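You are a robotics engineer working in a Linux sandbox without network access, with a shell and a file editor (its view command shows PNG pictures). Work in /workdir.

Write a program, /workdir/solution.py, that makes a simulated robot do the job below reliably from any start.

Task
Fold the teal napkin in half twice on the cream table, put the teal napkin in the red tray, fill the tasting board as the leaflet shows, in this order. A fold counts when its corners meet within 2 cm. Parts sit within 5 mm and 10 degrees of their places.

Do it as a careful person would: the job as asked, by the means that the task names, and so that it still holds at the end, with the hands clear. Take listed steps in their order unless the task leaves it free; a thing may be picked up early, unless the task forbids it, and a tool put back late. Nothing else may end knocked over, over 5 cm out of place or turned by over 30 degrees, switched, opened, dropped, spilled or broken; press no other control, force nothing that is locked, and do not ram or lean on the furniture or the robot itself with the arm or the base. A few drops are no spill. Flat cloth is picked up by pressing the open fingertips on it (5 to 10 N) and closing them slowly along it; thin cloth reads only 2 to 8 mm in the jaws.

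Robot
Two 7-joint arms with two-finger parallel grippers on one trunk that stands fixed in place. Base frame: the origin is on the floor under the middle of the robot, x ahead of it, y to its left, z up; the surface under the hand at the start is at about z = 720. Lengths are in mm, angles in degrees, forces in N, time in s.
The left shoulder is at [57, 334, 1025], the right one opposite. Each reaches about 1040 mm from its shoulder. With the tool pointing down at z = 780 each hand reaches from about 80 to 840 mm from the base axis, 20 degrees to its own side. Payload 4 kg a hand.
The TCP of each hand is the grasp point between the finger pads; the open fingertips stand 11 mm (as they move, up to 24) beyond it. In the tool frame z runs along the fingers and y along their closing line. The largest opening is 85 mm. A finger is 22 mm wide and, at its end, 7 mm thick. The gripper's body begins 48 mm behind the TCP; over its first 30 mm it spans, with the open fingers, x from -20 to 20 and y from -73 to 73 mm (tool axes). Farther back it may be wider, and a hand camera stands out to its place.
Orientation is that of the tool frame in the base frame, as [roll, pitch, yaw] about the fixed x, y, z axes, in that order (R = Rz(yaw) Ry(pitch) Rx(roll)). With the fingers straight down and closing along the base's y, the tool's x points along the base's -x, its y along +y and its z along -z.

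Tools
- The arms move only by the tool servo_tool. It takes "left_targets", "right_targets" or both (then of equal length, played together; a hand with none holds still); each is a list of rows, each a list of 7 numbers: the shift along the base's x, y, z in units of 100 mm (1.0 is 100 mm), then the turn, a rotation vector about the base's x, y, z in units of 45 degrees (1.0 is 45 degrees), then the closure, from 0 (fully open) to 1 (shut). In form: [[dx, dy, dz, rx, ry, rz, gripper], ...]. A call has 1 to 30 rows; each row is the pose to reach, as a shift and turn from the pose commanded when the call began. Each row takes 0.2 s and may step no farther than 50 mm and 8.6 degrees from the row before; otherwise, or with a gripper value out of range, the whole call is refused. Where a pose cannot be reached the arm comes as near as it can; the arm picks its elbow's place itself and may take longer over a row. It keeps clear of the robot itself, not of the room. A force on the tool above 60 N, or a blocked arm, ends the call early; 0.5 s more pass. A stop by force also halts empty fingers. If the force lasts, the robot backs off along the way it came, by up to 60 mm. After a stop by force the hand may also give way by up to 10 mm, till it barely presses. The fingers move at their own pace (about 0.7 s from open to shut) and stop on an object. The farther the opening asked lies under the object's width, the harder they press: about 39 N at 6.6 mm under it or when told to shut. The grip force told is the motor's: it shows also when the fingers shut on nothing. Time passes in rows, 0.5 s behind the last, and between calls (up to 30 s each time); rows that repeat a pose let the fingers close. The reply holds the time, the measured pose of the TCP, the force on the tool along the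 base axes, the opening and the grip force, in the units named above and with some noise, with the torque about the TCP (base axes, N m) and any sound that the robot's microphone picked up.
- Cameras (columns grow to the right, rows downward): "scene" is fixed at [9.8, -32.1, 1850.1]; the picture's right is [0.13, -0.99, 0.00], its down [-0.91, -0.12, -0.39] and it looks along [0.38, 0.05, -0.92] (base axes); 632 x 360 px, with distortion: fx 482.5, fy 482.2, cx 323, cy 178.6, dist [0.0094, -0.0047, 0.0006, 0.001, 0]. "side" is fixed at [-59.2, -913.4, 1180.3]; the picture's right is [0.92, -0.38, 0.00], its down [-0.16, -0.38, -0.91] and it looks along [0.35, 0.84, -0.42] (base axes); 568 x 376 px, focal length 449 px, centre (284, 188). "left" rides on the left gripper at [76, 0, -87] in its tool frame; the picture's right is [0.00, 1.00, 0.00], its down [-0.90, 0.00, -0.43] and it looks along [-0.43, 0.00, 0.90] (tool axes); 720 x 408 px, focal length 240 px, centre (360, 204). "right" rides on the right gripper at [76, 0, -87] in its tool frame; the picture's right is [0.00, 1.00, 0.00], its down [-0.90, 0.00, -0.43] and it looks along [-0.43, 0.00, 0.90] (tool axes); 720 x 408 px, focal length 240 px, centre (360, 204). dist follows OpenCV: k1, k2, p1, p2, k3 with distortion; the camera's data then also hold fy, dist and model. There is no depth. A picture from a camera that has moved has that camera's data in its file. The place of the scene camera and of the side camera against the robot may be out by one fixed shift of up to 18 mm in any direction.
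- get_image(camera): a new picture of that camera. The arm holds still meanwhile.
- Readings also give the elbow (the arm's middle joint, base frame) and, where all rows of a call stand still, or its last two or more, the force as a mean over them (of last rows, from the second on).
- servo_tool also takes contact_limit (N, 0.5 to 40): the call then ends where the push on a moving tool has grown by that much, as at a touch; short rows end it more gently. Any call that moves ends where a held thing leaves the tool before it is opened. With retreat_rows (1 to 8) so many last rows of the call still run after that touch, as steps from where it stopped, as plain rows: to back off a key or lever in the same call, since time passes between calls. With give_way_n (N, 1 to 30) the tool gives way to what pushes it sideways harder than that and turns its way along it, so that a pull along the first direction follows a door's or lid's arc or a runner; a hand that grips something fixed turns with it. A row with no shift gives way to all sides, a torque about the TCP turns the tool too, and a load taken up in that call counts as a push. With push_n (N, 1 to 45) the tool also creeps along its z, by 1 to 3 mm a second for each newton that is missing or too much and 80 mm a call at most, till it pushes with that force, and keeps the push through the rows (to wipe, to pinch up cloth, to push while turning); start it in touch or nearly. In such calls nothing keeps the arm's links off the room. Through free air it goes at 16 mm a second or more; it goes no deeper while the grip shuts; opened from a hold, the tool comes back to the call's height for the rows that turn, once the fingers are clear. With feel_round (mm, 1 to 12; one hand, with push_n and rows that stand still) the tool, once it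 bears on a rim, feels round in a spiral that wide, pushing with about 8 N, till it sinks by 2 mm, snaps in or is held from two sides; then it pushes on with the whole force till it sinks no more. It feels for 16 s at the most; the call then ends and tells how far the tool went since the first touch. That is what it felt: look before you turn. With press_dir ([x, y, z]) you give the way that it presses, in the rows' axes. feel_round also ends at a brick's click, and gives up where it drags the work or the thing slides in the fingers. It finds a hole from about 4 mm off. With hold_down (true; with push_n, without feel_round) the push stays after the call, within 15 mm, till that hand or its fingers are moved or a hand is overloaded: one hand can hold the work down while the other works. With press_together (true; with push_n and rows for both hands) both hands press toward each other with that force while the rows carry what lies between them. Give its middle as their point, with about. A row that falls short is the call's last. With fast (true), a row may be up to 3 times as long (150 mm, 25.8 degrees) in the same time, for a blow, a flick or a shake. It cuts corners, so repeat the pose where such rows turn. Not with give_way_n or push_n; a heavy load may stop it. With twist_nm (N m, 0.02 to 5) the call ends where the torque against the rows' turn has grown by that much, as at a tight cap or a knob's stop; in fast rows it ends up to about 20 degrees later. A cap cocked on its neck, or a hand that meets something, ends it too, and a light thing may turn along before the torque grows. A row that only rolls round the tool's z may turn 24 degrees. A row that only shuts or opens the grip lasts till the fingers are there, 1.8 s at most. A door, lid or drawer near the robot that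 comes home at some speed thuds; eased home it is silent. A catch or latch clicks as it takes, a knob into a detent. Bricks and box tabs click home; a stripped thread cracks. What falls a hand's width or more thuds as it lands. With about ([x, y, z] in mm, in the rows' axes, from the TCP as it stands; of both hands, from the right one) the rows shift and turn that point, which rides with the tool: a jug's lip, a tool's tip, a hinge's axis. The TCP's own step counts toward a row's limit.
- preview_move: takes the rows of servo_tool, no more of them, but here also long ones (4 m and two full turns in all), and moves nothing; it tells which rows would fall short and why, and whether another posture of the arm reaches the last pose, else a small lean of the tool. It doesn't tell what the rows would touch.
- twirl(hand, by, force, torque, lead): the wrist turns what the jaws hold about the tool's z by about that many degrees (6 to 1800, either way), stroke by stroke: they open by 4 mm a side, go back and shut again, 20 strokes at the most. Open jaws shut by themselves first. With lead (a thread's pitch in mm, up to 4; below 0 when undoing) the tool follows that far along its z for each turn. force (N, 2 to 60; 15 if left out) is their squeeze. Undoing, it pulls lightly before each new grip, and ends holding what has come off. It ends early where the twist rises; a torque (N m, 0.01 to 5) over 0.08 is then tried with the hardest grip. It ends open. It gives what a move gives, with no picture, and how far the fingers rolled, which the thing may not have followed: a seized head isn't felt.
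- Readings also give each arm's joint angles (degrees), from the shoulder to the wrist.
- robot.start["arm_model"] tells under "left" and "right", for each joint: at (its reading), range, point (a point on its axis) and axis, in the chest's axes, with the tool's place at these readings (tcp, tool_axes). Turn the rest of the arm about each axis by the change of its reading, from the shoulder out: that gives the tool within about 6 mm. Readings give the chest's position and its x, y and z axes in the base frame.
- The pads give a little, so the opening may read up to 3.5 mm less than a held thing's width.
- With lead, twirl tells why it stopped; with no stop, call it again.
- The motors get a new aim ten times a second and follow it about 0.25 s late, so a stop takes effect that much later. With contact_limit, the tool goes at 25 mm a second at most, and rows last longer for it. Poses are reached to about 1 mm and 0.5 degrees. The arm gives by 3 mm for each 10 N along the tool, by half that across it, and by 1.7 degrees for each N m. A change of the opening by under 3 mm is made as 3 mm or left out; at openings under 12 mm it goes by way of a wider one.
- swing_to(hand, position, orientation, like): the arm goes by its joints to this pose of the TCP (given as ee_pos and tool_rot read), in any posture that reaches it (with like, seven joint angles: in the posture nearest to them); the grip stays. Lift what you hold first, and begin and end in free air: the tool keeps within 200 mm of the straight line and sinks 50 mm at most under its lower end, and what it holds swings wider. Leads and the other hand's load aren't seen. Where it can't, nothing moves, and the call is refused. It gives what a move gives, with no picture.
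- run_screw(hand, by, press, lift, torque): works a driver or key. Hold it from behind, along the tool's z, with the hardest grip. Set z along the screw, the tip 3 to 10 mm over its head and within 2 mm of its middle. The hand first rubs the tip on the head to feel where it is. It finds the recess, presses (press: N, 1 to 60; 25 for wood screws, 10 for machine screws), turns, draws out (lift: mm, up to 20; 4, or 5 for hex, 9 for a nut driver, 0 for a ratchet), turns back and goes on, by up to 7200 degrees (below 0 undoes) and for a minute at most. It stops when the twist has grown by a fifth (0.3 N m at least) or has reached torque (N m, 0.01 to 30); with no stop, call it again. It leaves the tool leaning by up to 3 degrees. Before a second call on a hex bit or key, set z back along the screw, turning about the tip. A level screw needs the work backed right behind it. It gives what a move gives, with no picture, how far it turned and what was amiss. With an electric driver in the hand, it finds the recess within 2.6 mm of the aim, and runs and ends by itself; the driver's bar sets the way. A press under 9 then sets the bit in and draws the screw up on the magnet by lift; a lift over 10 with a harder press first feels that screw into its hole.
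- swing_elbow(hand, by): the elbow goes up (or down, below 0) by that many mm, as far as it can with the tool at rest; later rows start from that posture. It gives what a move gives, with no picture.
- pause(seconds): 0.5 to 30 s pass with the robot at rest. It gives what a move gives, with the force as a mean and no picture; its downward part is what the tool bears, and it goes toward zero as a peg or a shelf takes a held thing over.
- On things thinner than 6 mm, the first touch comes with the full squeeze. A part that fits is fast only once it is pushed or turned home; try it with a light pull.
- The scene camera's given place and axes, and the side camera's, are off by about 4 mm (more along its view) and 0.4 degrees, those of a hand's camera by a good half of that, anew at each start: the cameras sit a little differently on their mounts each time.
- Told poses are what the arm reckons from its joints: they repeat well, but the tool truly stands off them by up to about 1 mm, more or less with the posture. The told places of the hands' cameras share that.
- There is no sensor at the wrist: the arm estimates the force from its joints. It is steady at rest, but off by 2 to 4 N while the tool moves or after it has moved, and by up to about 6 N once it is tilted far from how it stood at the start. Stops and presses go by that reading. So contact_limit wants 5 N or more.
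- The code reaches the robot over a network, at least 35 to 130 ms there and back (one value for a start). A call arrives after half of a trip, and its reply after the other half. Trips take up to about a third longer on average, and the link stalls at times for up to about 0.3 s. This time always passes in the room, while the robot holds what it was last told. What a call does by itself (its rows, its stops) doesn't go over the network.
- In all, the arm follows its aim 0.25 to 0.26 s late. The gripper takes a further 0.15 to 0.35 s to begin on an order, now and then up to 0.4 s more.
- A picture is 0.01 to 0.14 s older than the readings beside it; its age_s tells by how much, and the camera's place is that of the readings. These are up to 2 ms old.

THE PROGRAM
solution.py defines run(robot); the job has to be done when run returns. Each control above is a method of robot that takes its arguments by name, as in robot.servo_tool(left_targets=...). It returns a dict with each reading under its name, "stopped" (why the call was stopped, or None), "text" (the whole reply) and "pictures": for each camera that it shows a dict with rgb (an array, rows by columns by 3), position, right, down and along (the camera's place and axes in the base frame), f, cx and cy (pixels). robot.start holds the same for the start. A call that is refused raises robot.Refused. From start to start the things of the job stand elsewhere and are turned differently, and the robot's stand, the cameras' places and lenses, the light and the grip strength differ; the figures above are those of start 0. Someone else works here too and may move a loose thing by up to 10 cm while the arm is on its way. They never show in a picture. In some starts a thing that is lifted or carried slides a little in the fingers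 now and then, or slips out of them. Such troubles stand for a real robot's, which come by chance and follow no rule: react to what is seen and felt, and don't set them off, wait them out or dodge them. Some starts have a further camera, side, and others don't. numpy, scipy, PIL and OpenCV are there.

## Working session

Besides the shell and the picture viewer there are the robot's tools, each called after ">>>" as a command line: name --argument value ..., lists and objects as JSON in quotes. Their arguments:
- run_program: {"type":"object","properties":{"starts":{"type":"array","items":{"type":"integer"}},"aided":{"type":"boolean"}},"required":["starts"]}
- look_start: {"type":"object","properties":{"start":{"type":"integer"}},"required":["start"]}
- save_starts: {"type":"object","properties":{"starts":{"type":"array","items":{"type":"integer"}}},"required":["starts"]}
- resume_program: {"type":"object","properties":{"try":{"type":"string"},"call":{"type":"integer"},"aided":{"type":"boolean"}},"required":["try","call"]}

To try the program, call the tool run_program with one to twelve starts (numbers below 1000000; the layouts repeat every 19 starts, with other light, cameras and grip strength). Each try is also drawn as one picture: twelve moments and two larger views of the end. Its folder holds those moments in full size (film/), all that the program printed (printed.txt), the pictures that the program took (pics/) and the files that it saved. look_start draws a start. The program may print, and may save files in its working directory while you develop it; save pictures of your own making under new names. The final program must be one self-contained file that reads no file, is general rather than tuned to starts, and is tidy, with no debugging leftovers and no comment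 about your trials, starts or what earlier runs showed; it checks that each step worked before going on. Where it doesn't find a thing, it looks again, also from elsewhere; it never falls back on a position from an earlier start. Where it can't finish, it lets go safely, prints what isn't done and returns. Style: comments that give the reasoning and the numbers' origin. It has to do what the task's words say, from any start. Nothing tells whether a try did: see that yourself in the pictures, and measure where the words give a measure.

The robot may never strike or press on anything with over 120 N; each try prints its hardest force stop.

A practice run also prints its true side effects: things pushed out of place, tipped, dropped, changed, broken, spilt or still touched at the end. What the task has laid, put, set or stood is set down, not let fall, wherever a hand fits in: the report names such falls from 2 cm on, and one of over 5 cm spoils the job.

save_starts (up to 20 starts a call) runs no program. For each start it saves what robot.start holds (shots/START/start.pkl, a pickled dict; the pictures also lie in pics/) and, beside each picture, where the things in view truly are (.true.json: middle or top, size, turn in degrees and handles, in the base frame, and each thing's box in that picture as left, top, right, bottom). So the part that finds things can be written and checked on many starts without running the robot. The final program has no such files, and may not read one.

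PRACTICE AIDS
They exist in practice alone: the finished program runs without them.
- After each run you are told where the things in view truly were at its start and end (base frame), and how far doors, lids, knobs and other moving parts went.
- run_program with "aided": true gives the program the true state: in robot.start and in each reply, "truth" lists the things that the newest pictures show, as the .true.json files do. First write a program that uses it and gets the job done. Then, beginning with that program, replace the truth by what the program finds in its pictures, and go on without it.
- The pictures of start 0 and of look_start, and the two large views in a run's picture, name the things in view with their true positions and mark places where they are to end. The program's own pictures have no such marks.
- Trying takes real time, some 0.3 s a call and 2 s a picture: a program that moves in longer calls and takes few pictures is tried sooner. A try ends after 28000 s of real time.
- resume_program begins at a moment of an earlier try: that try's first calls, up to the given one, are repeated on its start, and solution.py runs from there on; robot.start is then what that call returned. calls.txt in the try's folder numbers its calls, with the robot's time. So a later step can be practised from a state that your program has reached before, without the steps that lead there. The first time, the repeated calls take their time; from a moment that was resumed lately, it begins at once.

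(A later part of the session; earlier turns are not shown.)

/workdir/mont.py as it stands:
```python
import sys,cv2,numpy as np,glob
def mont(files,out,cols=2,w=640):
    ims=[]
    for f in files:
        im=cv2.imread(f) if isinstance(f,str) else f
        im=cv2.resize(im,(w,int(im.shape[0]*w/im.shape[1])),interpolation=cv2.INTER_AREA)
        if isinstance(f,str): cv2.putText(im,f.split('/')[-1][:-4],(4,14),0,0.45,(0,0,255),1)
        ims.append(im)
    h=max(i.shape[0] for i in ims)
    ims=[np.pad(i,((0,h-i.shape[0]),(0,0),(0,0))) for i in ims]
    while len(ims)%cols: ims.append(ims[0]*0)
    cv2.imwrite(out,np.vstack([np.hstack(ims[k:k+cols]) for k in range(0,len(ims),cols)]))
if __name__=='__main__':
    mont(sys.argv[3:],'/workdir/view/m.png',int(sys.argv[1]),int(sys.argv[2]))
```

View /workdir/view/m.png

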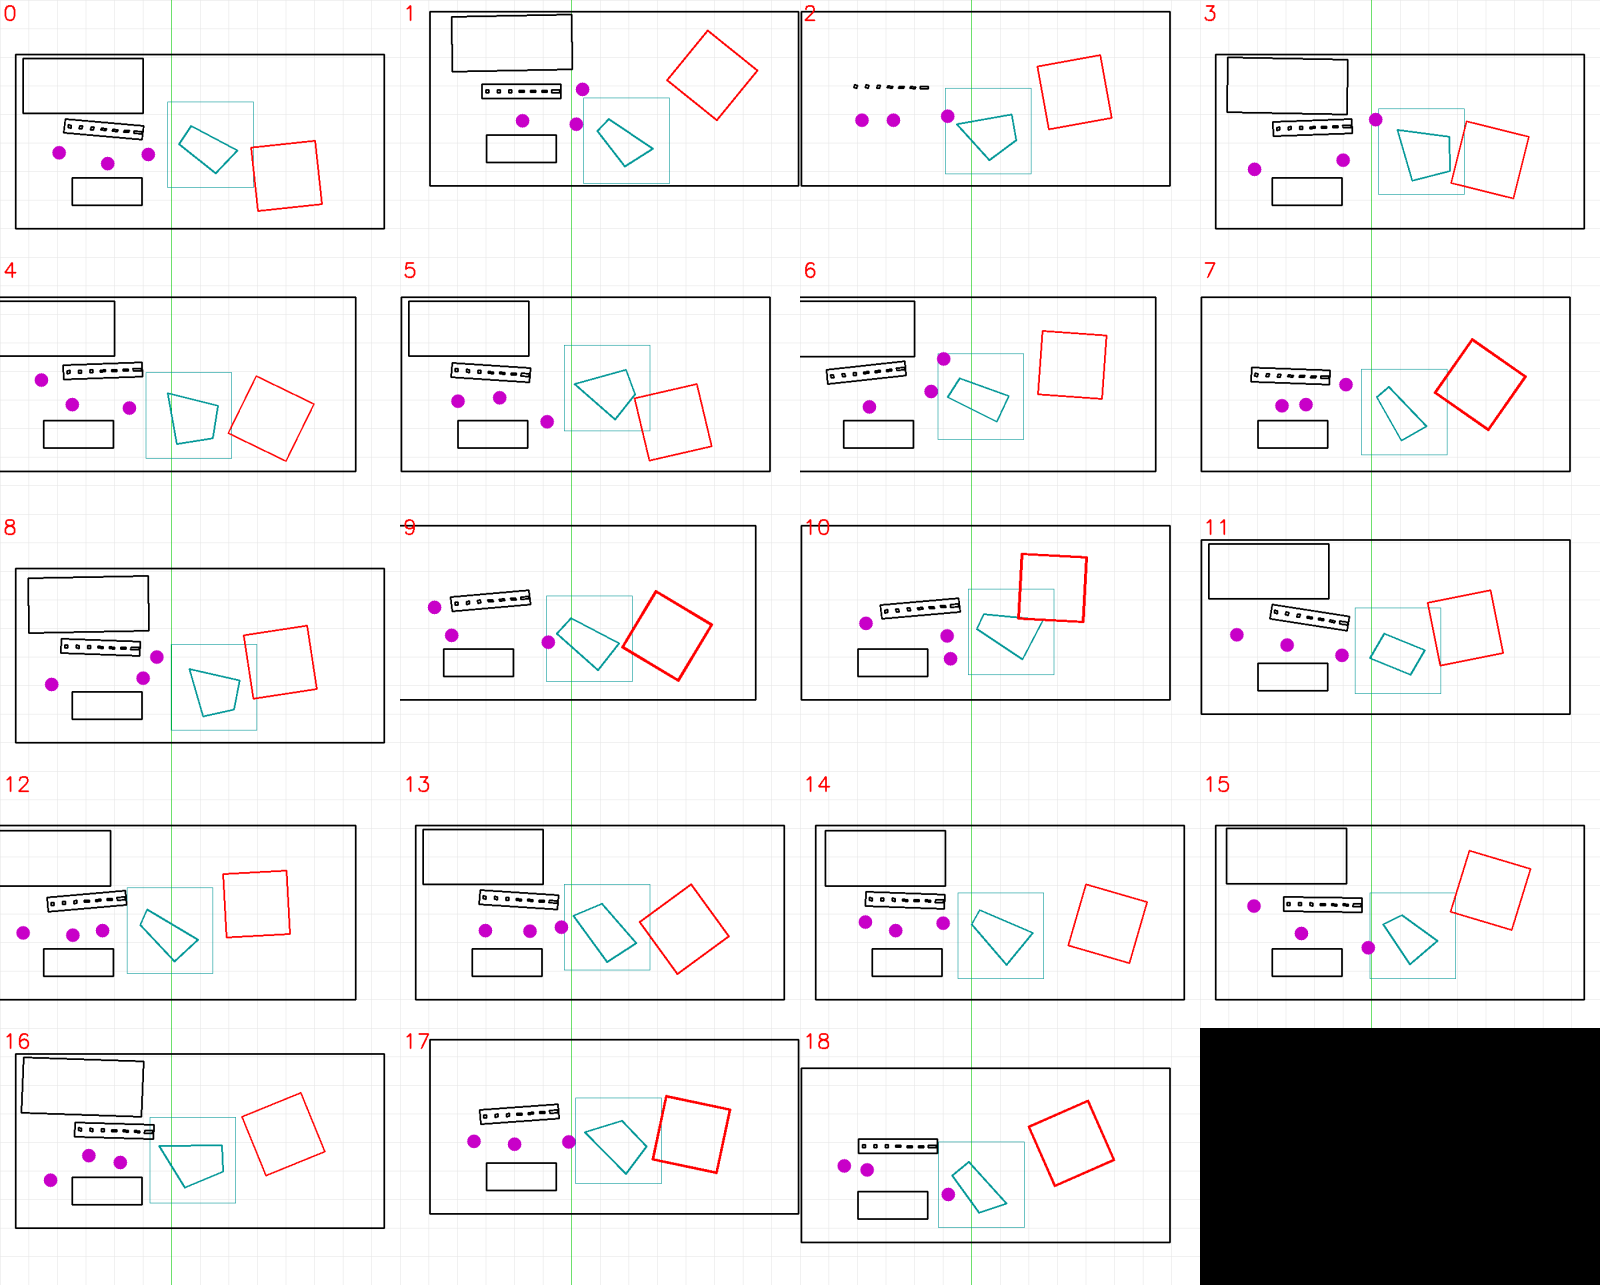

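```bash
cd /workdir; cat > src/a_motion.py <<'E'
import cv2
import numpy as np
from scipy import ndimage, optimize
from scipy.spatial.transform import Rotation

HANDS = ("left", "right")
OTHER = {"left": "right", "right": "left"}
UP = np.array([0.0, 0.0, 1.0])
FULL_OPEN = 85.0


class GiveUp(Exception):
    """A step that cannot be finished; the message says why."""


# ---------------------------------------------------------------- geometry

def unit(v):
    v = np.asarray(v, float)
    return v / max(np.linalg.norm(v), 1e-9)


def norm(v):
    return float(np.linalg.norm(v))


def heading(degrees):
    return np.array([np.cos(np.radians(degrees)), np.sin(np.radians(degrees))])


def bearing(v):
    return float(np.degrees(np.arctan2(v[1], v[0])))


def perp(v):
    return np.array([-v[1], v[0]])


def wrap(angle, period=360.0):
    return (angle + period / 2) % period - period / 2


def at(xy, z):
    return np.array([xy[0], xy[1], z], float)


def tip_reach(opening):
    """How far the fingertips stand beyond the TCP: 11 mm open, 24 mm shut, on the arc of a 57 mm link."""
    return np.sqrt(57.15 ** 2 - (opening / 2 - 5.5) ** 2) - 32.55


# ------------------------------------------------------------------ motion

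class Pose:
    """A hand's aim: TCP, yaw about the vertical, lean and jaw opening.

    At yaw 0 the fingers point down and close along y, and the hand camera looks along +x. The yaw is not wrapped,
    since the last joint is not endless. `lean` is the level direction in which the fingers point, times the
    degrees by which they do so.
    """

    def __init__(self, p, yaw, lean=(0.0, 0.0), opening=FULL_OPEN):
        self.p, self.yaw, self.opening = np.array(p, float), float(yaw), float(opening)
        self.lean = np.array(lean, float)

    def but(self, **changes):
        return Pose(**{**vars(self), **changes})

    def shifted(self, by):
        return self.but(p=self.p + by)

    def towards(self, other, t):
        return Pose(**{k: v + t * (getattr(other, k) - v) for k, v in vars(self).items()})

    @property
    def axes(self):
        tilt = Rotation.from_rotvec([self.lean[1], -self.lean[0], 0.0], degrees=True)
        return (tilt * Rotation.from_euler("z", self.yaw, degrees=True)).as_matrix() @ np.diag([-1.0, 1.0, -1.0])


class Arms:
    """The robot's tools in terms of absolute poses."""

    # The last joint reads about 140 of its 175 degrees at yaw 0, which leaves each hand these yaws.
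    YAWS = {"left": (-35.0, 290.0), "right": (-290.0, 35.0)}
    SHOULDER = {"left": np.array([57.0, 334.0, 1025.0]), "right": np.array([57.0, -334.0, 1025.0])}
    WRIST_BACK = 310.0    # TCP to wrist joint, from the arm model
    WRIST_RANGE = 715.0   # shoulder to wrist joint: 734 mm stretched out, less a margin

    def __init__(self, robot):
        self.robot, self.reply = robot, robot.start
        self.yaw, self.opening = {}, {}
        for hand in HANDS:
            sign = 1 if hand == "left" else -1
            self.yaw[hand] = sign * (140.0 - self.reply[hand + "_joint angles"][6])
            self.opening[hand] = min(self.width(hand), FULL_OPEN) if self.squeeze(hand) < 10 else 0.0

    def width(self, hand):
        return self.reply[hand + "_grip_width"]

    def squeeze(self, hand):
        return self.reply[hand + "_finger_force"]

    def force(self, hand):
        return np.array(self.reply.get(hand + "_mean force", self.reply[hand + "_wrist_force"]), float)

    def pose(self, hand):
        """The measured pose, with the opening that was last asked for."""
        axes = Rotation.from_euler("xyz", self.reply[hand + "_tool_rot"], degrees=True).as_matrix()
        lean = unit(axes[:2, 2]) * np.degrees(np.arccos(np.clip(-axes[2, 2], -1, 1)))
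        turn = Pose(np.zeros(3), 0.0, lean).axes.T @ axes
        yaw = self.yaw[hand] + wrap(-bearing(turn[:2, 0]) - self.yaw[hand])
        return Pose(self.reply[hand + "_ee_pos"], yaw, lean, self.opening[hand])

    def reaches(self, hand, pose, margin=0.0):
        wrist = pose.p - self.WRIST_BACK * pose.axes[:, 2]
        return norm(wrist - self.SHOULDER[hand]) < self.WRIST_RANGE - margin

    def allowed_yaw(self, hand, yaw, period=360.0, near=None):
        """Of the yaws that equal `yaw` up to `period`, the one in the joint's range that is nearest to `near`."""
        low, high = self.YAWS[hand]
        near = self.yaw[hand] if near is None else near
        options = wrap(yaw, period) + period * np.arange(-4, 5)
        return float(min(options, key=lambda y: abs(y - near) + 100 * max(low - y, y - high, 0)))

    def call(self, tool, **arguments):
        self.reply = getattr(self.robot, tool)(**arguments)
        return self.reply

    def picture(self, camera):
        return View(self.call("get_image", camera=camera)["pictures"][camera])

    def play(self, rows, **options):
        """Plays one pose per row for each hand in `rows`; returns why it was stopped, or None."""
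        base = {hand: self.pose(hand) for hand in rows}
        count = len(next(iter(rows.values())))
        first = 0
        while first < count:
            # A call takes 30 rows, and its turns must stay under half a revolution to be unambiguous.
            last = first + 1
            while last < min(first + 30, count) and all(abs(rows[h][last].yaw - base[h].yaw) < 150 for h in rows):
                last += 1
            targets = {}
            for hand, poses in rows.items():
                targets[hand + "_targets"] = [self._row(base[hand], pose) for pose in poses[first:last]]
                base[hand] = poses[last - 1]
                self.yaw[hand], self.opening[hand] = base[hand].yaw, base[hand].opening
            stopped = self.call("servo_tool", **targets, **options)["stopped"]
            if stopped:
                return stopped
            first = last
        return None

    @staticmethod
    def _row(base, pose):
        turn = Rotation.from_matrix(pose.axes @ base.axes.T).as_rotvec(degrees=True)
        closure = np.clip(1 - pose.opening / FULL_OPEN, 0, 1)
        return [float(v) for v in (*(pose.p - base.p) / 100, *turn / 45, closure)]

    def move(self, ways, step=40.0, rest=0, **options):
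        """Moves each hand in `ways` through its poses in straight lines, `step` mm a row, then rests some rows."""
        ways = {hand: way if isinstance(way, list) else [way] for hand, way in ways.items()}
        now = {hand: self.pose(hand) for hand in ways}
        rows = {hand: [] for hand in ways}
        for goals in zip(*ways.values()):
            goals = dict(zip(ways, goals))
            count = 1
            for hand, goal in goals.items():
                turn = np.hypot(goal.yaw - now[hand].yaw, norm(goal.lean - now[hand].lean))
                count = max(count, int(np.ceil(norm(goal.p - now[hand].p) / step)), int(np.ceil(turn / 7.5)))
            for hand, goal in goals.items():
                rows[hand] += [now[hand].towards(goal, (i + 1) / count) for i in range(count)]
            now = goals
        return self.play({hand: poses + poses[-1:] * rest for hand, poses in rows.items()}, **options)


# ------------------------------------------------------------------ vision

class View:
    """A picture with its camera: goes between pixels and places in the base frame."""

    def __init__(self, picture):
        self.rgb = np.asarray(picture["rgb"], np.uint8)
        self.position = np.array(picture["position"], float)
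        self.axes = np.array([picture["right"], picture["down"], picture["along"]], float)
        self.matrix = np.array([[picture["f"], 0, picture["cx"]],
                                [0, picture.get("fy", picture["f"]), picture["cy"]], [0, 0, 1]], float)
        # cx and cy count from the picture's corner, array indices from the middle of the first pixel.
        self.matrix[:2, 2] -= 0.5
        self.dist = np.array(picture.get("dist", np.zeros(5)), float)

    def pixels(self, points):
        local = (np.asarray(points, float) - self.position) @ self.axes.T
        depth = np.maximum(local[..., 2], 1e-3)
        x, y = np.clip(local[..., 0] / depth, -3, 3), np.clip(local[..., 1] / depth, -3, 3)
        k1, k2, p1, p2, k3 = self.dist
        r2 = x * x + y * y
        radial = 1 + r2 * (k1 + r2 * (k2 + r2 * k3))
        x, y = x * radial + 2 * p1 * x * y + p2 * (r2 + 2 * x * x), y * radial + p1 * (r2 + 2 * y * y) + 2 * p2 * x * y
        return np.stack([self.matrix[0, 2] + self.matrix[0, 0] * x, self.matrix[1, 2] + self.matrix[1, 1] * y], -1)

    def rays(self, pixels):
        pixels = np.asarray(pixels, float)
        flat = cv2.undistortPoints(pixels.reshape(-1, 1, 2), self.matrix, self.dist).reshape(pixels.shape)
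        return np.concatenate([flat, np.ones_like(flat[..., :1])], -1) @ self.axes

    def on_plane(self, pixels, z):
        """The x and y at which the pixels' rays meet the level plane at height z."""
        rays = self.rays(pixels)
        return self.position[:2] + rays[..., :2] * ((z - self.position[2]) / np.minimum(rays[..., 2:], -1e-3))

    def sample(self, points, image=None):
        """The picture (or an image of its size) at an array of places; 0 outside it."""
        where = self.pixels(points).astype(np.float32)
        return cv2.remap(self.rgb if image is None else image, where[..., 0], where[..., 1], cv2.INTER_LINEAR)
E
cat > exp/common.py <<'E'
TABLE=720.0
class X(Arms):
    def __init__(s,robot):
        super().__init__(robot); s.truth=robot.start.get('truth')
    def call(s,tool,**k):
        r=super().call(tool,**k)
        if r.get('truth'): s.truth=r['truth']
        if r['stopped'] and 'contact_limit' not in k: print('STOP',tool,r['stopped'])
        if 'short' in r['text'] or 'sound' in r['text']: print('TEXT',[l for l in r['text'].split('\n') if 'short' in l or 'sound' in l])
        return r
    def thing(s,name): return next((t for t in s.truth if t['name']==name),None)
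    def pn(s,tag=''):
        n=s.thing('teal napkin'); print(tag,'NAP',n and (np.array(n['own_corners'],int).tolist(),n['lies_open']))
    def st(s,h,tag=''):
        p=s.pose(h); print(f"{tag} t={s.reply['clock']} {h} p={p.p} yaw={p.yaw:.1f} lean={p.lean.round(1)} F={s.force(h)} w={s.width(h)} q={np.round(s.reply[h+'_joint angles']).tolist()}")
def teal(v):
    f=cv2.GaussianBlur(v.rgb.astype(np.float32),(0,0),0.8)+6
    return ((f[...,1]+f[...,2])/2/f[...,0]>1.3)&(f[...,1]>20)
def outline(v):
    m=cv2.morphologyEx(teal(v).astype(np.uint8),cv2.MORPH_OPEN,np.ones((2,2)))
    c=max(cv2.findContours(m,cv2.RETR_EXTERNAL,cv2.CHAIN_APPROX_NONE)[0],key=cv2.contourArea)[:,0].astype(float)
    return v.on_plane(c,TABLE+1)
def pinch(a,h,xy,yaw,opening=34,safe=100,lean=(0,0)):
    now=a.pose(h)
    top=Pose(at(xy,TABLE+24+safe),yaw,lean,opening)
    a.move({h:[top,top.but(p=at(xy,TABLE+24+10))]})
    a.move({h:top.but(p=at(xy,TABLE+15))},step=3,contact_limit=6)
    p=a.pose(h)
    a.play({h:[p.but(opening=o) for o in [opening]*2+list(np.linspace(opening,0,7))+[0]*2]},push_n=7)
    a.st(h,'pinch')
E
cat > exp/e2.py <<'E'
def run(robot):
    a=X(robot); n=a.thing('teal napkin'); tb=a.thing('cream table')['top']
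    c=np.array(n['centre']); k=np.array(n['own_corners'][0])
    near=tb[0]-305; y0=c[1]
    a.move({'left':Pose([350,330,1000],0)})
    a.move({'right':Pose([c[0]-10,c[1],900],0)}); v=a.picture('right')
    o=outline(v); i=np.argmin(np.linalg.norm(o-k[:2],axis=1)); m=o[np.linalg.norm(o-k[:2],axis=1)<35].mean(0)
    d=unit(m-k[:2]); A=k[:2]+d*18
    pinch(a,'right',A,a.allowed_yaw('right',bearing(d),180,-45))
    p=a.pose('right')
    a.move({'right':[p.but(p=at(c,TABLE+200)),p.but(p=at(c,TABLE+470),yaw=-90),p.but(p=[near+70,y0,TABLE+470],yaw=-90)]},step=30,rest=5)
    a.picture('scene'); a.pn('hang')
    p=a.pose('right'); far=min(near+70+400,735)
    a.move({'right':[p.but(p=[near+70,y0,TABLE+430]),p.but(p=[far-60,y0,TABLE+110]),p.but(p=[far,y0,TABLE+70])]},step=25)
    a.move({'left':Pose([far-330,y0+30,TABLE+260],0)}); v=a.picture('left'); a.picture('scene'); a.pn('laid'); a.st('left'); a.st('right')
    A=a.pose('right').p-[0,0,24]
    o=outline(v); i=np.argmin(o[:,0]); C=o[i]; o=np.roll(o,-i,0)
    best=[]
    for s in (1,-1):
        q=o[::s][:len(o)//2]; r=np.linalg.norm(q-C,axis=1)
        L=40
        for l in range(40,101,5):
            j=np.argmax(r>l); u=unit(q[j]-C)
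            if np.abs((q[:j]-C)@perp(u)).max()<5: L=l;uu=u
        j=np.argmax(r>L); best.append((L,q[j],unit(q[j]-C)))
    print('C',C,best)
    L,E,u=max(best,key=lambda b:b[0]); nn=perp(u)*np.sign(perp(u)@(A[:2]-C)); E=C+u*(min(L,90)-10)+nn*12
    pinch(a,'left',E,a.allowed_yaw('left',bearing(u)+90,180,0),opening=30)
    a.picture('left')
    dist=norm(at(E,TABLE)-A); print('dist',dist)
    l,r=a.pose('left'),a.pose('right'); dd=unit((r.p-l.p)[:2])
    a.move({'left':l.but(p=l.p+[0,0,50]),'right':r.but(p=at(l.p[:2]+dd*(dist-10),l.p[2]+50))},step=20)
    l,r=a.pose('left'),a.pose('right'); mid=(l.p+r.p)/2; mid[0]=min(mid[0],500); b0=bearing(dd)
    W={'left':[],'right':[]}
    for t,z in ((0,TABLE+330),(0.33,TABLE+330),(0.66,TABLE+330),(1,TABLE+330)):
        b=b0+t*(-90-b0); h=heading(b)*(dist-10)/2
        W['left'].append(l.but(p=at(mid[:2]-h,z),yaw=l.yaw)); W['right'].append(r.but(p=at(mid[:2]+h,z),yaw=r.yaw+b-b0))
    a.move(W,step=30,rest=3); a.picture('scene'); a.picture('side'); a.pn('tent'); a.st('left'); a.st('right')
    for k in range(4):
        l,r=a.pose('left'),a.pose('right')
        a.move({'left':l.shifted([0,3,0]),'right':r.shifted([0,-3,0])},rest=3); print(k,a.force('left'),a.force('right'),a.width('left'),a.width('right'))
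    a.picture('scene'); a.picture('side'); a.pn('tent2')
    l,r=a.pose('left'),a.pose('right'); dx=near+60-l.p[0]
    a.move({h:[p.shifted([dx,0,0]),p.shifted([dx,0,-50]),p.shifted([dx+280,0,-240])] for h,p in(('left',l),('right',r))},step=25)
    a.picture('scene'); a.picture('side'); a.pn('laid2')
E
cat src/a_motion.py exp/common.py exp/e2.py > solution.py
```

```text
(no output)
```

>>> run_program --starts '[14,12]' --aided true

```text
start 14: the program crashed; ended at 4 s after 3 calls; force stops 0; side effects: none; picture: runs/003_start14/film.png
truly, at the start (base frame, mm): teal napkin middle [423.0, -102.0, 739.0], its own corners [[463.0, -1.0, 722.0], [467.0, -107.0, 721.0], [434.0, -214.0, 721.0], [340.0, -65.0, 721.0]], 23% lying open; cream table top [505.0, -100.0, 720.0], turned -90.0 degrees; red tray top [465.0, -477.0, 724.0], turned -106.0 degrees; vanilla taster middle [472.0, 372.0, 750.0], turned -89.0 degrees; wafer roll middle [551.0, 352.0, 762.0], turned -92.0 degrees; gelato spoon middle [547.0, 232.0, 771.0], turned -92.0 degrees; strawberry taster middle [467.0, 100.0, 750.0], turned -32.0 degrees; wafer roll middle [550.0, 312.0, 762.0], turned -92.0 degrees; gelato spoon middle [546.0, 192.0, 771.0], turned -92.0 degrees; chocolate taster middle [441.0, 265.0, 750.0], turned 2.0 degrees; wafer roll middle [549.0, 272.0, 762.0], turned -92.0 degrees; gelato spoon middle [545.0, 152.0, 771.0], turned -92.0 degrees; table number middle [544.0, 112.0, 771.0], turned -92.0 degrees; garnish rack middle [547.0, 232.0, 734.0], turned -92.0 degrees; tasting leaflet middle [694.0, 302.0, 853.0], turned -90.0 degrees; tasting board middle [330.0, 225.0, 730.0], turned -90.0 degrees
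truly, at the end (base frame, mm): teal napkin middle [423.0, -102.0, 739.0], its own corners [[463.0, -1.0, 722.0], [467.0, -107.0, 721.0], [434.0, -214.0, 721.0], [340.0, -65.0, 721.0]], 23% lying open; cream table top [505.0, -100.0, 720.0], turned -90.0 degrees; red tray top [465.0, -477.0, 724.0], turned -106.0 degrees; vanilla taster middle [472.0, 372.0, 750.0], turned -89.0 degrees; wafer roll middle [551.0, 352.0, 762.0], turned -92.0 degrees; gelato spoon middle [547.0, 232.0, 771.0], turned -92.0 degrees; strawberry taster middle [467.0, 100.0, 750.0], turned -32.0 degrees; wafer roll middle [550.0, 312.0, 762.0], turned -92.0 degrees; gelato spoon middle [546.0, 192.0, 771.0], turned -92.0 degrees; chocolate taster middle [441.0, 265.0, 750.0], turned 2.0 degrees; wafer roll middle [549.0, 272.0, 762.0], turned -92.0 degrees; gelato spoon middle [545.0, 152.0, 771.0], turned -92.0 degrees; table number middle [544.0, 112.0, 771.0], turned -92.0 degrees; tasting board middle [330.0, 225.0, 730.0], turned -90.0 degrees; garnish rack middle [547.0, 232.0, 734.0], turned -92.0 degrees; tasting leaflet middle [694.0, 302.0, 853.0], turned -90.0 degrees
Traceback (most recent call last):
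  File "solution.py", line 254, in run
    pinch(a,'right',A,a.allowed_yaw('right',bearing(d),180,-45))
    ~~~~~^^^^^^^^^^^^^^^^^^^^^^^^^^^^^^^^^^^^^^^^^^^^^^^^^^^^^^^
  File "solution.py", line 239, in pinch
    now=a.pose(h)
  File "solution.py", line 109, in pose
    axes = Rotation.from_euler("xyz", self.reply[hand + "_tool_rot"], degrees=True).as_matrix()
                                      ~~~~~~~~~~^^^^^^^^^^^^^^^^^^^^
KeyError: 'right_tool_rot'

start 12: the program crashed; ended at 15 s after 5 calls; force stops 0; side effects: none; picture: runs/003_start12/film.png
truly, at the start (base frame, mm): teal napkin middle [441.0, 6.0, 739.0], its own corners [[462.0, 109.0, 721.0], [499.0, 0.0, 721.0], [499.0, -73.0, 721.0], [361.0, -4.0, 721.0]], 22% lying open; cream table top [505.0, 0.0, 720.0], turned -90.0 degrees; red tray top [534.0, -298.0, 724.0], turned -87.0 degrees; vanilla taster middle [425.0, 345.0, 750.0], turned -78.0 degrees; wafer roll middle [534.0, 416.0, 762.0], turned -85.0 degrees; gelato spoon middle [544.0, 296.0, 771.0], turned -85.0 degrees; strawberry taster middle [442.0, 241.0, 750.0], turned 10.0 degrees; wafer roll middle [538.0, 376.0, 762.0], turned -85.0 degrees; gelato spoon middle [547.0, 256.0, 771.0], turned -85.0 degrees; chocolate taster middle [433.0, 520.0, 750.0], turned -49.0 degrees; wafer roll middle [541.0, 336.0, 762.0], turned -85.0 degrees; gelato spoon middle [550.0, 216.0, 771.0], turned -85.0 degrees; table number middle [553.0, 176.0, 771.0], turned -85.0 degrees; tasting leaflet middle [694.0, 423.0, 853.0], turned -90.0 degrees; garnish rack middle [544.0, 296.0, 734.0], turned -85.0 degrees; tasting board middle [330.0, 325.0, 730.0], turned -90.0 degrees
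truly, at the end (base frame, mm): teal napkin middle [441.0, 6.0, 739.0], its own corners [[462.0, 109.0, 721.0], [499.0, 0.0, 721.0], [499.0, -73.0, 721.0], [361.0, -4.0, 721.0]], 22% lying open; cream table top [505.0, 0.0, 720.0], turned -90.0 degrees; red tray top [534.0, -298.0, 724.0], turned -87.0 degrees; vanilla taster middle [425.0, 345.0, 750.0], turned -78.0 degrees; wafer roll middle [534.0, 416.0, 762.0], turned -85.0 degrees; gelato spoon middle [544.0, 296.0, 771.0], turned -85.0 degrees; strawberry taster middle [442.0, 241.0, 750.0], turned 10.0 degrees; wafer roll middle [538.0, 376.0, 762.0], turned -85.0 degrees; gelato spoon middle [547.0, 256.0, 771.0], turned -85.0 degrees; chocolate taster middle [433.0, 520.0, 750.0], turned -49.0 degrees; wafer roll middle [541.0, 336.0, 762.0], turned -85.0 degrees; gelato spoon middle [550.0, 216.0, 771.0], turned -85.0 degrees; table number middle [553.0, 176.0, 771.0], turned -85.0 degrees; tasting board middle [330.0, 325.0, 730.0], turned -90.0 degrees; garnish rack middle [544.0, 296.0, 734.0], turned -85.0 degrees; red tray middle [534.0, -298.0, 730.0], turned -87.0 degrees
Traceback (most recent call last):
  File "solution.py", line 254, in run
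    pinch(a,'right',A,a.allowed_yaw('right',bearing(d),180,-45))
    ~~~~~^^^^^^^^^^^^^^^^^^^^^^^^^^^^^^^^^^^^^^^^^^^^^^^^^^^^^^^
  File "solution.py", line 239, in pinch
    now=a.pose(h)
  File "solution.py", line 109, in pose
    axes = Rotation.from_euler("xyz", self.reply[hand + "_tool_rot"], degrees=True).as_matrix()
                                      ~~~~~~~~~~^^^^^^^^^^^^^^^^^^^^
KeyError: 'right_tool_rot'
```

```bash
cd /workdir; ls runs
```

```text
002_start0
003_start12
003_start14
```

```bash
cd /workdir; python3 - <<'E'
s=open('src/a_motion.py').read()
s=s.replace('''View(self.call("get_image", camera=camera)["pictures"][camera])''','''View(self.robot.get_image(camera=camera)["pictures"][camera])''')
open('src/a_motion.py','w').write(s)
s=open('exp/common.py').read()
s=s.replace('''    def thing(''','''    def picture(s,c):
        r=s.robot.get_image(camera=c)
        if r.get('truth'): s.truth=r['truth']
        return View(r['pictures'][c])
    def thing(''')
open('exp/common.py','w').write(s)
E
cat runs/003_start12/calls.txt runs/003_start12/printed.txt | head -20
python3 -c "
import pickle,numpy as np
for i in range(19):
    s=pickle.load(open(f'shots/{i}/start.pkl','rb'))
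    print(i,*[(np.round(s[h+'_tool_rot']).astype(int).tolist(),np.round(s[h+'_joint angles']).astype(int).tolist()) for h in ('left','right')])
"
cat src/a_motion.py exp/common.py exp/e2.py > solution.py
```

```text
1 4.4 s servo_tool
2 8.7 s servo_tool
3 13.6 s servo_tool
4 14.8 s servo_tool
5 14.8 s get_image
Traceback (most recent call last):
  File "solution.py", line 254, in run
    pinch(a,'right',A,a.allowed_yaw('right',bearing(d),180,-45))
    ~~~~~^^^^^^^^^^^^^^^^^^^^^^^^^^^^^^^^^^^^^^^^^^^^^^^^^^^^^^^
  File "solution.py", line 239, in pinch
    now=a.pose(h)
  File "solution.py", line 109, in pose
    axes = Rotation.from_euler("xyz", self.reply[hand + "_tool_rot"], degrees=True).as_matrix()
                                      ~~~~~~~~~~^^^^^^^^^^^^^^^^^^^^
KeyError: 'right_tool_rot'
0 ([180, 0, -180], [-34, 34, -70, 93, 32, 76, 140]) ([180, 0, -180], [-3, 32, -41, 77, 21, 78, 142])
1 ([-180, 0, 180], [-11, 21, -33, 82, 11, 81, 158]) ([-180, 0, -180], [-21, 27, -53, 84, 22, 80, 147])
2 ([-180, 0, 180], [-60, 24, -7, 81, 3, 75, -128]) ([-180, 0, 180], [37, 16, -7, 84, 2, 80, 136])
3 ([-180, 0, 180], [-33, 47, -68, 75, 43, 85, 148]) ([-180, 0, 180], [1, 33, -34, 80, 18, 73, 144])
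4 ([-180, 0, -180], [21, 22, 38, 84, -14, 78, -162]) ([-180, 0, 180], [13, 26, -30, 81, 13, 77, 136])
5 ([180, 0, 180], [-40, 42, -72, 86, 40, 81, 147]) ([-180, 0, 180], [16, 22, -23, 78, 8, 81, 142])
6 ([-180, 0, 180], [23, 20, 47, 88, -15, 79, -155]) ([-180, 0, 180], [20, 29, -22, 86, 11, 68, 136])
7 ([180, 0, 180], [45, 25, 69, 90, -24, 81, -154]) ([180, 0, -180], [-5, 34, -43, 82, 24, 73, 140])
8 ([180, 0, 180], [-42, 29, -72, 92, 28, 80, 147]) ([-180, 0, 180], [9, 36, -31, 72, 18, 77, 141])
9 ([-180, 0, -180], [8, 21, 39, 80, -13, 84, -149]) ([180, 0, 180], [15, 36, -22, 73, 14, 73, 143])
10 ([-180, 0, -180], [-44, 29, -75, 90, 28, 83, 147]) ([-180, 0, 180], [9, 35, -31, 71, 18, 79, 141])
11 ([180, 0, 180], [28, 41, 67, 82, -38, 81, -141]) ([-180, 0, 180], [3, 34, -34, 79, 19, 73, 142])
12 ([180, 0, 180], [13, 18, 30, 89, -10, 75, -161]) ([-180, 0, -180], [45, 23, -1, 90, 0, 68, 134])
13 ([180, 0, 180], [-18, 31, -52, 87, 25, 74, 143]) ([-180, 0, -180], [-13, 33, -49, 86, 25, 73, 141])
14 ([-180, 0, -180], [-18, 22, -40, 91, 15, 72, 156]) ([-180, 0, 180], [1, 32, -36, 76, 19, 78, 143])
15 ([180, 0, 180], [-21, 14, -32, 89, 8, 78, 168]) ([180, 0, 180], [2, 35, -39, 73, 22, 79, 140])
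16 ([180, 0, 180], [135, -47, 81, 93, 46, 95, 127]) ([180, 0, 180], [1, 34, -40, 72, 21, 81, 140])
17 ([-180, 0, 180], [-5, 17, -39, 86, 11, 80, 145]) ([180, 0, -180], [-16, 28, -50, 79, 22, 83, 146])
18 ([180, 0, -180], [138, -45, 81, 87, 45, 98, 128]) ([-180, 0, 180], [4, 33, -32, 76, 17, 76, 143])
```

```bash
cd /workdir; python3 - <<'E'
s=open('src/a_motion.py').read()
s=s.replace('''    # The last joint reads about 140 of its 175 degrees at yaw 0, which leaves each hand these yaws.
    YAWS = {"left": (-35.0, 290.0), "right": (-290.0, 35.0)}
''','')
s=s.replace('''            sign = 1 if hand == "left" else -1
            self.yaw[hand] = sign * (140.0 - self.reply[hand + "_joint angles"][6])
''','''            self.unwrap_yaw(hand)
''')
a=s.index('    def allowed_yaw'); b=s.index('    def call(')
s=s[:a]+'''    def middle_yaw(self, hand, place):
        """The yaw at which the last joint is in the middle of its range: the camera then faces the shoulder."""
        return bearing(place[:2] - self.SHOULDER[hand][:2]) + (180.0 if hand == "left" else -180.0)

    def unwrap_yaw(self, hand):
        joint = self.reply[hand + "_joint angles"][6]
        middle = self.middle_yaw(hand, np.array(self.reply[hand + "_ee_pos"]))
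        self.yaw[hand] = middle - joint if hand == "left" else middle + joint

    def allowed_yaw(self, hand, place, yaw, period=360.0, near=None):
        """Of the yaws that equal `yaw` up to `period`, the one nearest to `near` that the last joint has room for."""
        middle = self.middle_yaw(hand, place)
        near = self.yaw[hand] if near is None else near
        options = wrap(yaw, period) + period * np.arange(-4, 5)
        return float(min(options, key=lambda y: abs(y - near) + 100 * max(abs(y - middle) - 160, 0)))

'''+s[b:]
open('src/a_motion.py','w').write(s)
s=open('exp/common.py').read()
s+='''
def home(a):
    r=a.call('swing_to',hand='left',position=[400,280,1080],orientation=[180,0,-90],like=[0,20,-10,90,5,70,80]); a.unwrap_yaw('left'); a.st('left','home')
'''
open('exp/common.py','w').write(s)
s=open('exp/e2.py').read()
s=s.replace("a.move({'left':Pose([350,330,1000],0)})","home(a)").replace("allowed_yaw('right',","allowed_yaw('right',A,").replace("allowed_yaw('left',","allowed_yaw('left',E,")
open('exp/e2.py','w').write(s)
E
cat src/a_motion.py exp/common.py exp/e2.py > solution.py
```

```text
(no output)
```

>>> run_program --starts '[16,12]' --aided true

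```text
start 16: the program ran to its end; ended at 62 s after 29 calls; force stops 0; side effects: tf napkin is still touched; picture: runs/004_start16/film.png
truly, at the start (base frame, mm): teal napkin middle [537.0, -74.0, 740.0], its own corners [[588.0, 44.0, 721.0], [589.0, -83.0, 721.0], [589.0, -176.0, 721.0], [446.0, -34.0, 726.0]], 25% lying open; cream table top [605.0, -100.0, 720.0], turned -90.0 degrees; red tray top [628.0, -392.0, 724.0], turned -68.0 degrees; vanilla taster middle [529.0, 180.0, 750.0], turned -154.0 degrees; wafer roll middle [645.0, 320.0, 762.0], turned -92.0 degrees; gelato spoon middle [640.0, 200.0, 771.0], turned -92.0 degrees; strawberry taster middle [468.0, 424.0, 750.0], turned -81.0 degrees; wafer roll middle [643.0, 280.0, 762.0], turned -92.0 degrees; gelato spoon middle [639.0, 160.0, 771.0], turned -92.0 degrees; chocolate taster middle [554.0, 290.0, 750.0], turned 44.0 degrees; wafer roll middle [642.0, 240.0, 762.0], turned -92.0 degrees; gelato spoon middle [637.0, 120.0, 771.0], turned -92.0 degrees; table number middle [636.0, 80.0, 771.0], turned -92.0 degrees; tasting board middle [430.0, 225.0, 730.0], turned -90.0 degrees; garnish rack middle [640.0, 200.0, 734.0], turned -92.0 degrees; tasting leaflet middle [793.0, 311.0, 853.0], turned -92.0 degrees
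truly, at the end (base frame, mm): teal napkin middle [589.0, -49.0, 747.0], its own corners [[658.0, -229.0, 794.0], [435.0, -99.0, 721.0], [611.0, 150.0, 721.0], [544.0, -7.0, 721.0]], 50% lying open; cream table top [605.0, -100.0, 720.0], turned -90.0 degrees; red tray top [628.0, -392.0, 724.0], turned -68.0 degrees; vanilla taster middle [529.0, 180.0, 750.0], turned -154.0 degrees; wafer roll middle [646.0, 319.0, 762.0], turned -88.0 degrees; gelato spoon middle [650.0, 200.0, 771.0], turned -88.0 degrees; strawberry taster middle [468.0, 424.0, 750.0], turned -81.0 degrees; wafer roll middle [647.0, 279.0, 762.0], turned -88.0 degrees; gelato spoon middle [651.0, 159.0, 771.0], turned -88.0 degrees; chocolate taster middle [554.0, 290.0, 750.0], turned 44.0 degrees; wafer roll middle [649.0, 239.0, 762.0], turned -88.0 degrees; gelato spoon middle [654.0, 119.0, 771.0], turned -88.0 degrees; table number middle [658.0, 79.0, 771.0], turned -93.0 degrees; garnish rack middle [650.0, 199.0, 734.0], turned -88.0 degrees; red tray middle [628.0, -392.0, 730.0], turned -68.0 degrees; tasting board middle [430.0, 225.0, 730.0], turned -90.0 degrees
home t=6.8 left p=[ 400.   280.  1079.9] yaw=90.0 lean=[0.2 0. ] F=[-2.1 -2.4 -1.8] w=85.2 q=[2.0, 5.0, -7.0, 95.0, 1.0, 80.0, 81.0]
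pinch t=18.3 right p=[590.9  27.5 745.2] yaw=-83.0 lean=[ 0.3 -0.1] F=[-1.1  -0.56  6.79] w=1.9 q=[28.0, 63.0, -13.0, 59.0, 14.0, 59.0, 55.0]
hang NAP ([[369, -58, 1168], [320, -76, 927], [356, -127, 770], [421, -105, 904]], 0.1)
laid NAP ([[735, -56, 774], [585, -65, 721], [381, -124, 721], [531, -117, 721]], 0.4)
 t=32.6 left p=[405.1 -44.1 979.9] yaw=0.2 lean=[-0.1  0.1] F=[-0.3 -2.3 -1.3] w=85.2 q=[29.0, 34.0, -31.0, 77.0, 17.0, 74.0, 119.0]
 t=32.6 right p=[734.7 -73.4 790.2] yaw=-90.1 lean=[0.2 0.4] F=[-0.2 -2.2  0.1] w=1.9 q=[19.0, 76.0, -12.0, 20.0, 12.0, 84.0, 67.0]
C [ 382.13918412 -130.10917753] [(40, array([ 417.49044319, -149.82423224]), array([ 0.87336462, -0.48706699])), (100, array([433.54247418, -43.39666158]), array([0.50993524, 0.86021279]))]
pinch t=43.9 left p=[434.4 -68.6 744.1] yaw=149.3 lean=[ 0.3 -0.1] F=[-0.83 -2.21  7.03] w=1.7 q=[51.0, 52.0, 8.0, 85.0, -9.0, 43.0, -9.0]
dist 305.0220532585591
tent NAP ([[518, -217, 1034], [483, -120, 798], [477, 142, 961], [503, -5, 869]], 0.18)
 t=51.0 left p=[ 500.4   77.  1050.4] yaw=149.3 lean=[0.1 0.2] F=[ 0.08 -2.2  -0.95] w=1.7 q=[38.0, 28.0, 14.0, 70.0, -6.0, 83.0, 6.0]
 t=51.0 right p=[ 499.6 -217.2 1049.4] yaw=-179.0 lean=[0.2 0.4] F=[-0.03  0.15 -0.87] w=1.9 q=[15.0, 20.0, 1.0, 81.0, -1.0, 78.0, -12.0]
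0 [ 0.4  -2.39 -0.35] [-0.33  1.48 -0.86] 1.7 1.9
1 [-1.02 -2.87 -0.15] [-0.09  0.46  0.21] 1.7 1.9
2 [-0.86 -2.86 -0.57] [ 0.03 -0.2   0.03] 1.7 1.9
3 [-1.68 -2.57 -1.  ] [-0.54  0.35 -0.89] 1.7 1.9
tent2 NAP ([[518, -229, 1034], [484, -117, 807], [485, 151, 959], [503, -8, 879]], 0.13)
laid2 NAP ([[658, -229, 793], [435, -99, 721], [611, 150, 721], [544, -7, 721]], 0.5)

start 12: the program ran to its end; ended at 65 s after 31 calls; force stops 0; side effects: tf napkin is still touched; picture: runs/004_start12/film.png
truly, at the start (base frame, mm): teal napkin middle [441.0, 6.0, 739.0], its own corners [[462.0, 109.0, 721.0], [499.0, 0.0, 721.0], [499.0, -73.0, 721.0], [361.0, -4.0, 721.0]], 22% lying open; cream table top [505.0, 0.0, 720.0], turned -90.0 degrees; red tray top [534.0, -298.0, 724.0], turned -87.0 degrees; vanilla taster middle [425.0, 345.0, 750.0], turned -78.0 degrees; wafer roll middle [534.0, 416.0, 762.0], turned -85.0 degrees; gelato spoon middle [544.0, 296.0, 771.0], turned -85.0 degrees; strawberry taster middle [442.0, 241.0, 750.0], turned 10.0 degrees; wafer roll middle [538.0, 376.0, 762.0], turned -85.0 degrees; gelato spoon middle [547.0, 256.0, 771.0], turned -85.0 degrees; chocolate taster middle [433.0, 520.0, 750.0], turned -49.0 degrees; wafer roll middle [541.0, 336.0, 762.0], turned -85.0 degrees; gelato spoon middle [550.0, 216.0, 771.0], turned -85.0 degrees; table number middle [553.0, 176.0, 771.0], turned -85.0 degrees; tasting leaflet middle [694.0, 423.0, 853.0], turned -90.0 degrees; garnish rack middle [544.0, 296.0, 734.0], turned -85.0 degrees; tasting board middle [330.0, 325.0, 730.0], turned -90.0 degrees
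truly, at the end (base frame, mm): teal napkin middle [594.0, -40.0, 750.0], its own corners [[711.0, 11.0, 833.0], [642.0, -58.0, 721.0], [449.0, -40.0, 726.0], [549.0, 55.0, 721.0]], 26% lying open; cream table top [505.0, 0.0, 720.0], turned -90.0 degrees; red tray top [534.0, -298.0, 724.0], turned -87.0 degrees; vanilla taster middle [425.0, 345.0, 750.0], turned -78.0 degrees; wafer roll middle [534.0, 416.0, 762.0], turned -85.0 degrees; gelato spoon middle [544.0, 296.0, 771.0], turned -85.0 degrees; strawberry taster middle [442.0, 241.0, 750.0], turned 10.0 degrees; wafer roll middle [538.0, 376.0, 762.0], turned -85.0 degrees; gelato spoon middle [547.0, 256.0, 771.0], turned -85.0 degrees; chocolate taster middle [433.0, 520.0, 750.0], turned -49.0 degrees; wafer roll middle [541.0, 336.0, 762.0], turned -85.0 degrees; gelato spoon middle [550.0, 216.0, 771.0], turned -85.0 degrees; table number middle [553.0, 176.0, 771.0], turned -85.0 degrees; garnish rack middle [544.0, 296.0, 734.0], turned -85.0 degrees; red tray middle [534.0, -298.0, 730.0], turned -87.0 degrees; tasting board middle [330.0, 325.0, 730.0], turned -90.0 degrees
[0.6 0.2] F=[ 0.15 -0.64  6.85] w=1.9 q=[54.0, 56.0, 15.0, 76.0, -16.0, 50.0, 75.0]
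hang NAP ([[269, 22, 1168], [301, -81, 898], [285, -57, 763], [251, 23, 918]], 0.12)
laid NAP ([[670, 24, 774], [484, -54, 721], [320, -33, 725], [437, -16, 730]], 0.35)
 t=43.1 left p=[339.7  35.5 980. ] yaw=-0.1 lean=[0.2 0.3] F=[-0.2  1.7  0.7] w=85.1 q=[23.0, 20.0, -32.0, 98.0, 12.0, 65.0, 122.0]
 t=43.1 right p=[670.3   5.8 790.4] yaw=-89.7 lean=[0.1 0.3] F=[-0.6  0.  -0.3] w=1.9 q=[34.0, 69.0, 20.0, 37.0, -20.0, 76.0, 69.0]
C [324.10167238 -31.74188574] [(100, array([ 384.4800668 , -114.27260528]), array([ 0.5904467 , -0.80707663])), (100, array([409.61993607,  21.34280579]), array([0.84962062, 0.52739435]))]
TEXT ['left hand out of reach, approached as far as the arm can: row 2 (row 2: the arm would meet the other arm; short by 7.0 mm and 1.0 degrees)']
TEXT ['left hand out of reach, approached as far as the arm can: row 2 (row 2: the arm would meet the other arm; short by 6.0 mm and 1.0 degrees)']
TEXT ['left hand out of reach, approached as far as the arm can: row 2 (row 2: the arm would meet the other arm; short by 6.0 mm and 1.0 degrees)']
TEXT ['left hand out of reach, approached as far as the arm can: row 2 (row 2: the arm would meet the other arm; short by 6.0 mm and 1.0 degrees)']
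pinch t=51.5 left p=[355.   -9.8 896.2] yaw=13.3 lean=[-0.2 -0.1] F=[1.11 1.65 0.22] w=0.0 q=[31.0, 31.0, -26.0, 98.0, 16.0, 54.0, 103.0]
dist 307.99973462576145
TEXT ['right hand out of reach, approached as far as the arm can: row 3 (row 3: joint 4 at its end (1 is at the shoulder); short by 21.0 mm and 0.0 degrees)']
tent NAP ([[650, 23, 987], [669, -62, 722], [449, -40, 727], [616, -9, 739]], 0.23)
 t=55.4 left p=[ 351.9   -9.3 1024.2] yaw=13.3 lean=[-0.1 -0.2] F=[-0.1  1.4 -1.6] w=0.0 q=[29.0, 23.0, -30.0, 85.0, 11.0, 75.0, 107.0]
 t=55.4 right p=[ 649.5    4.8 1003.4] yaw=-89.7 lean=[0.2 0.3] F=[ 0.5  1.4 -0.3] w=1.9 q=[30.0, 66.0, 19.0, 2.0, -19.0, 112.0, 61.0]
0 [-1.64 -0.04 -1.3 ] [0.37 1.14 0.27] 0.0 1.9
1 [-0.1   1.34 -0.79] [-0.11  0.84  0.87] 0.0 1.9
2 [ 0.72  0.25 -0.5 ] [ 0.62  0.91 -0.06] 0.0 1.9
3 [0.41 0.83 0.45] [ 0.67  0.72 -0.84] 0.0 1.9
tent2 NAP ([[650, 11, 987], [670, -62, 721], [449, -40, 727], [615, -10, 740]], 0.23)
TEXT ['right hand out of reach, approached as far as the arm can: row 14 (row 14: joint 4 at its end (1 is at the shoulder); short by 8.0 mm and 0.0 degrees)']
laid2 NAP ([[711, 11, 833], [642, -58, 721], [449, -40, 726], [549, 55, 721]], 0.26)
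```

```bash
cd /workdir; ls runs
```

```text
002_start0
003_start12
003_start14
004_start12
004_start16
```

```bash
cd /workdir; python3 mont.py 3 560 $(ls runs/004_start16/pics/*.png | grep -v /000_ | tail -10)  $(ls runs/004_start12/pics/*.png | grep -v /000_ | sed -n '3,4p')
```

```text
(no output)
```

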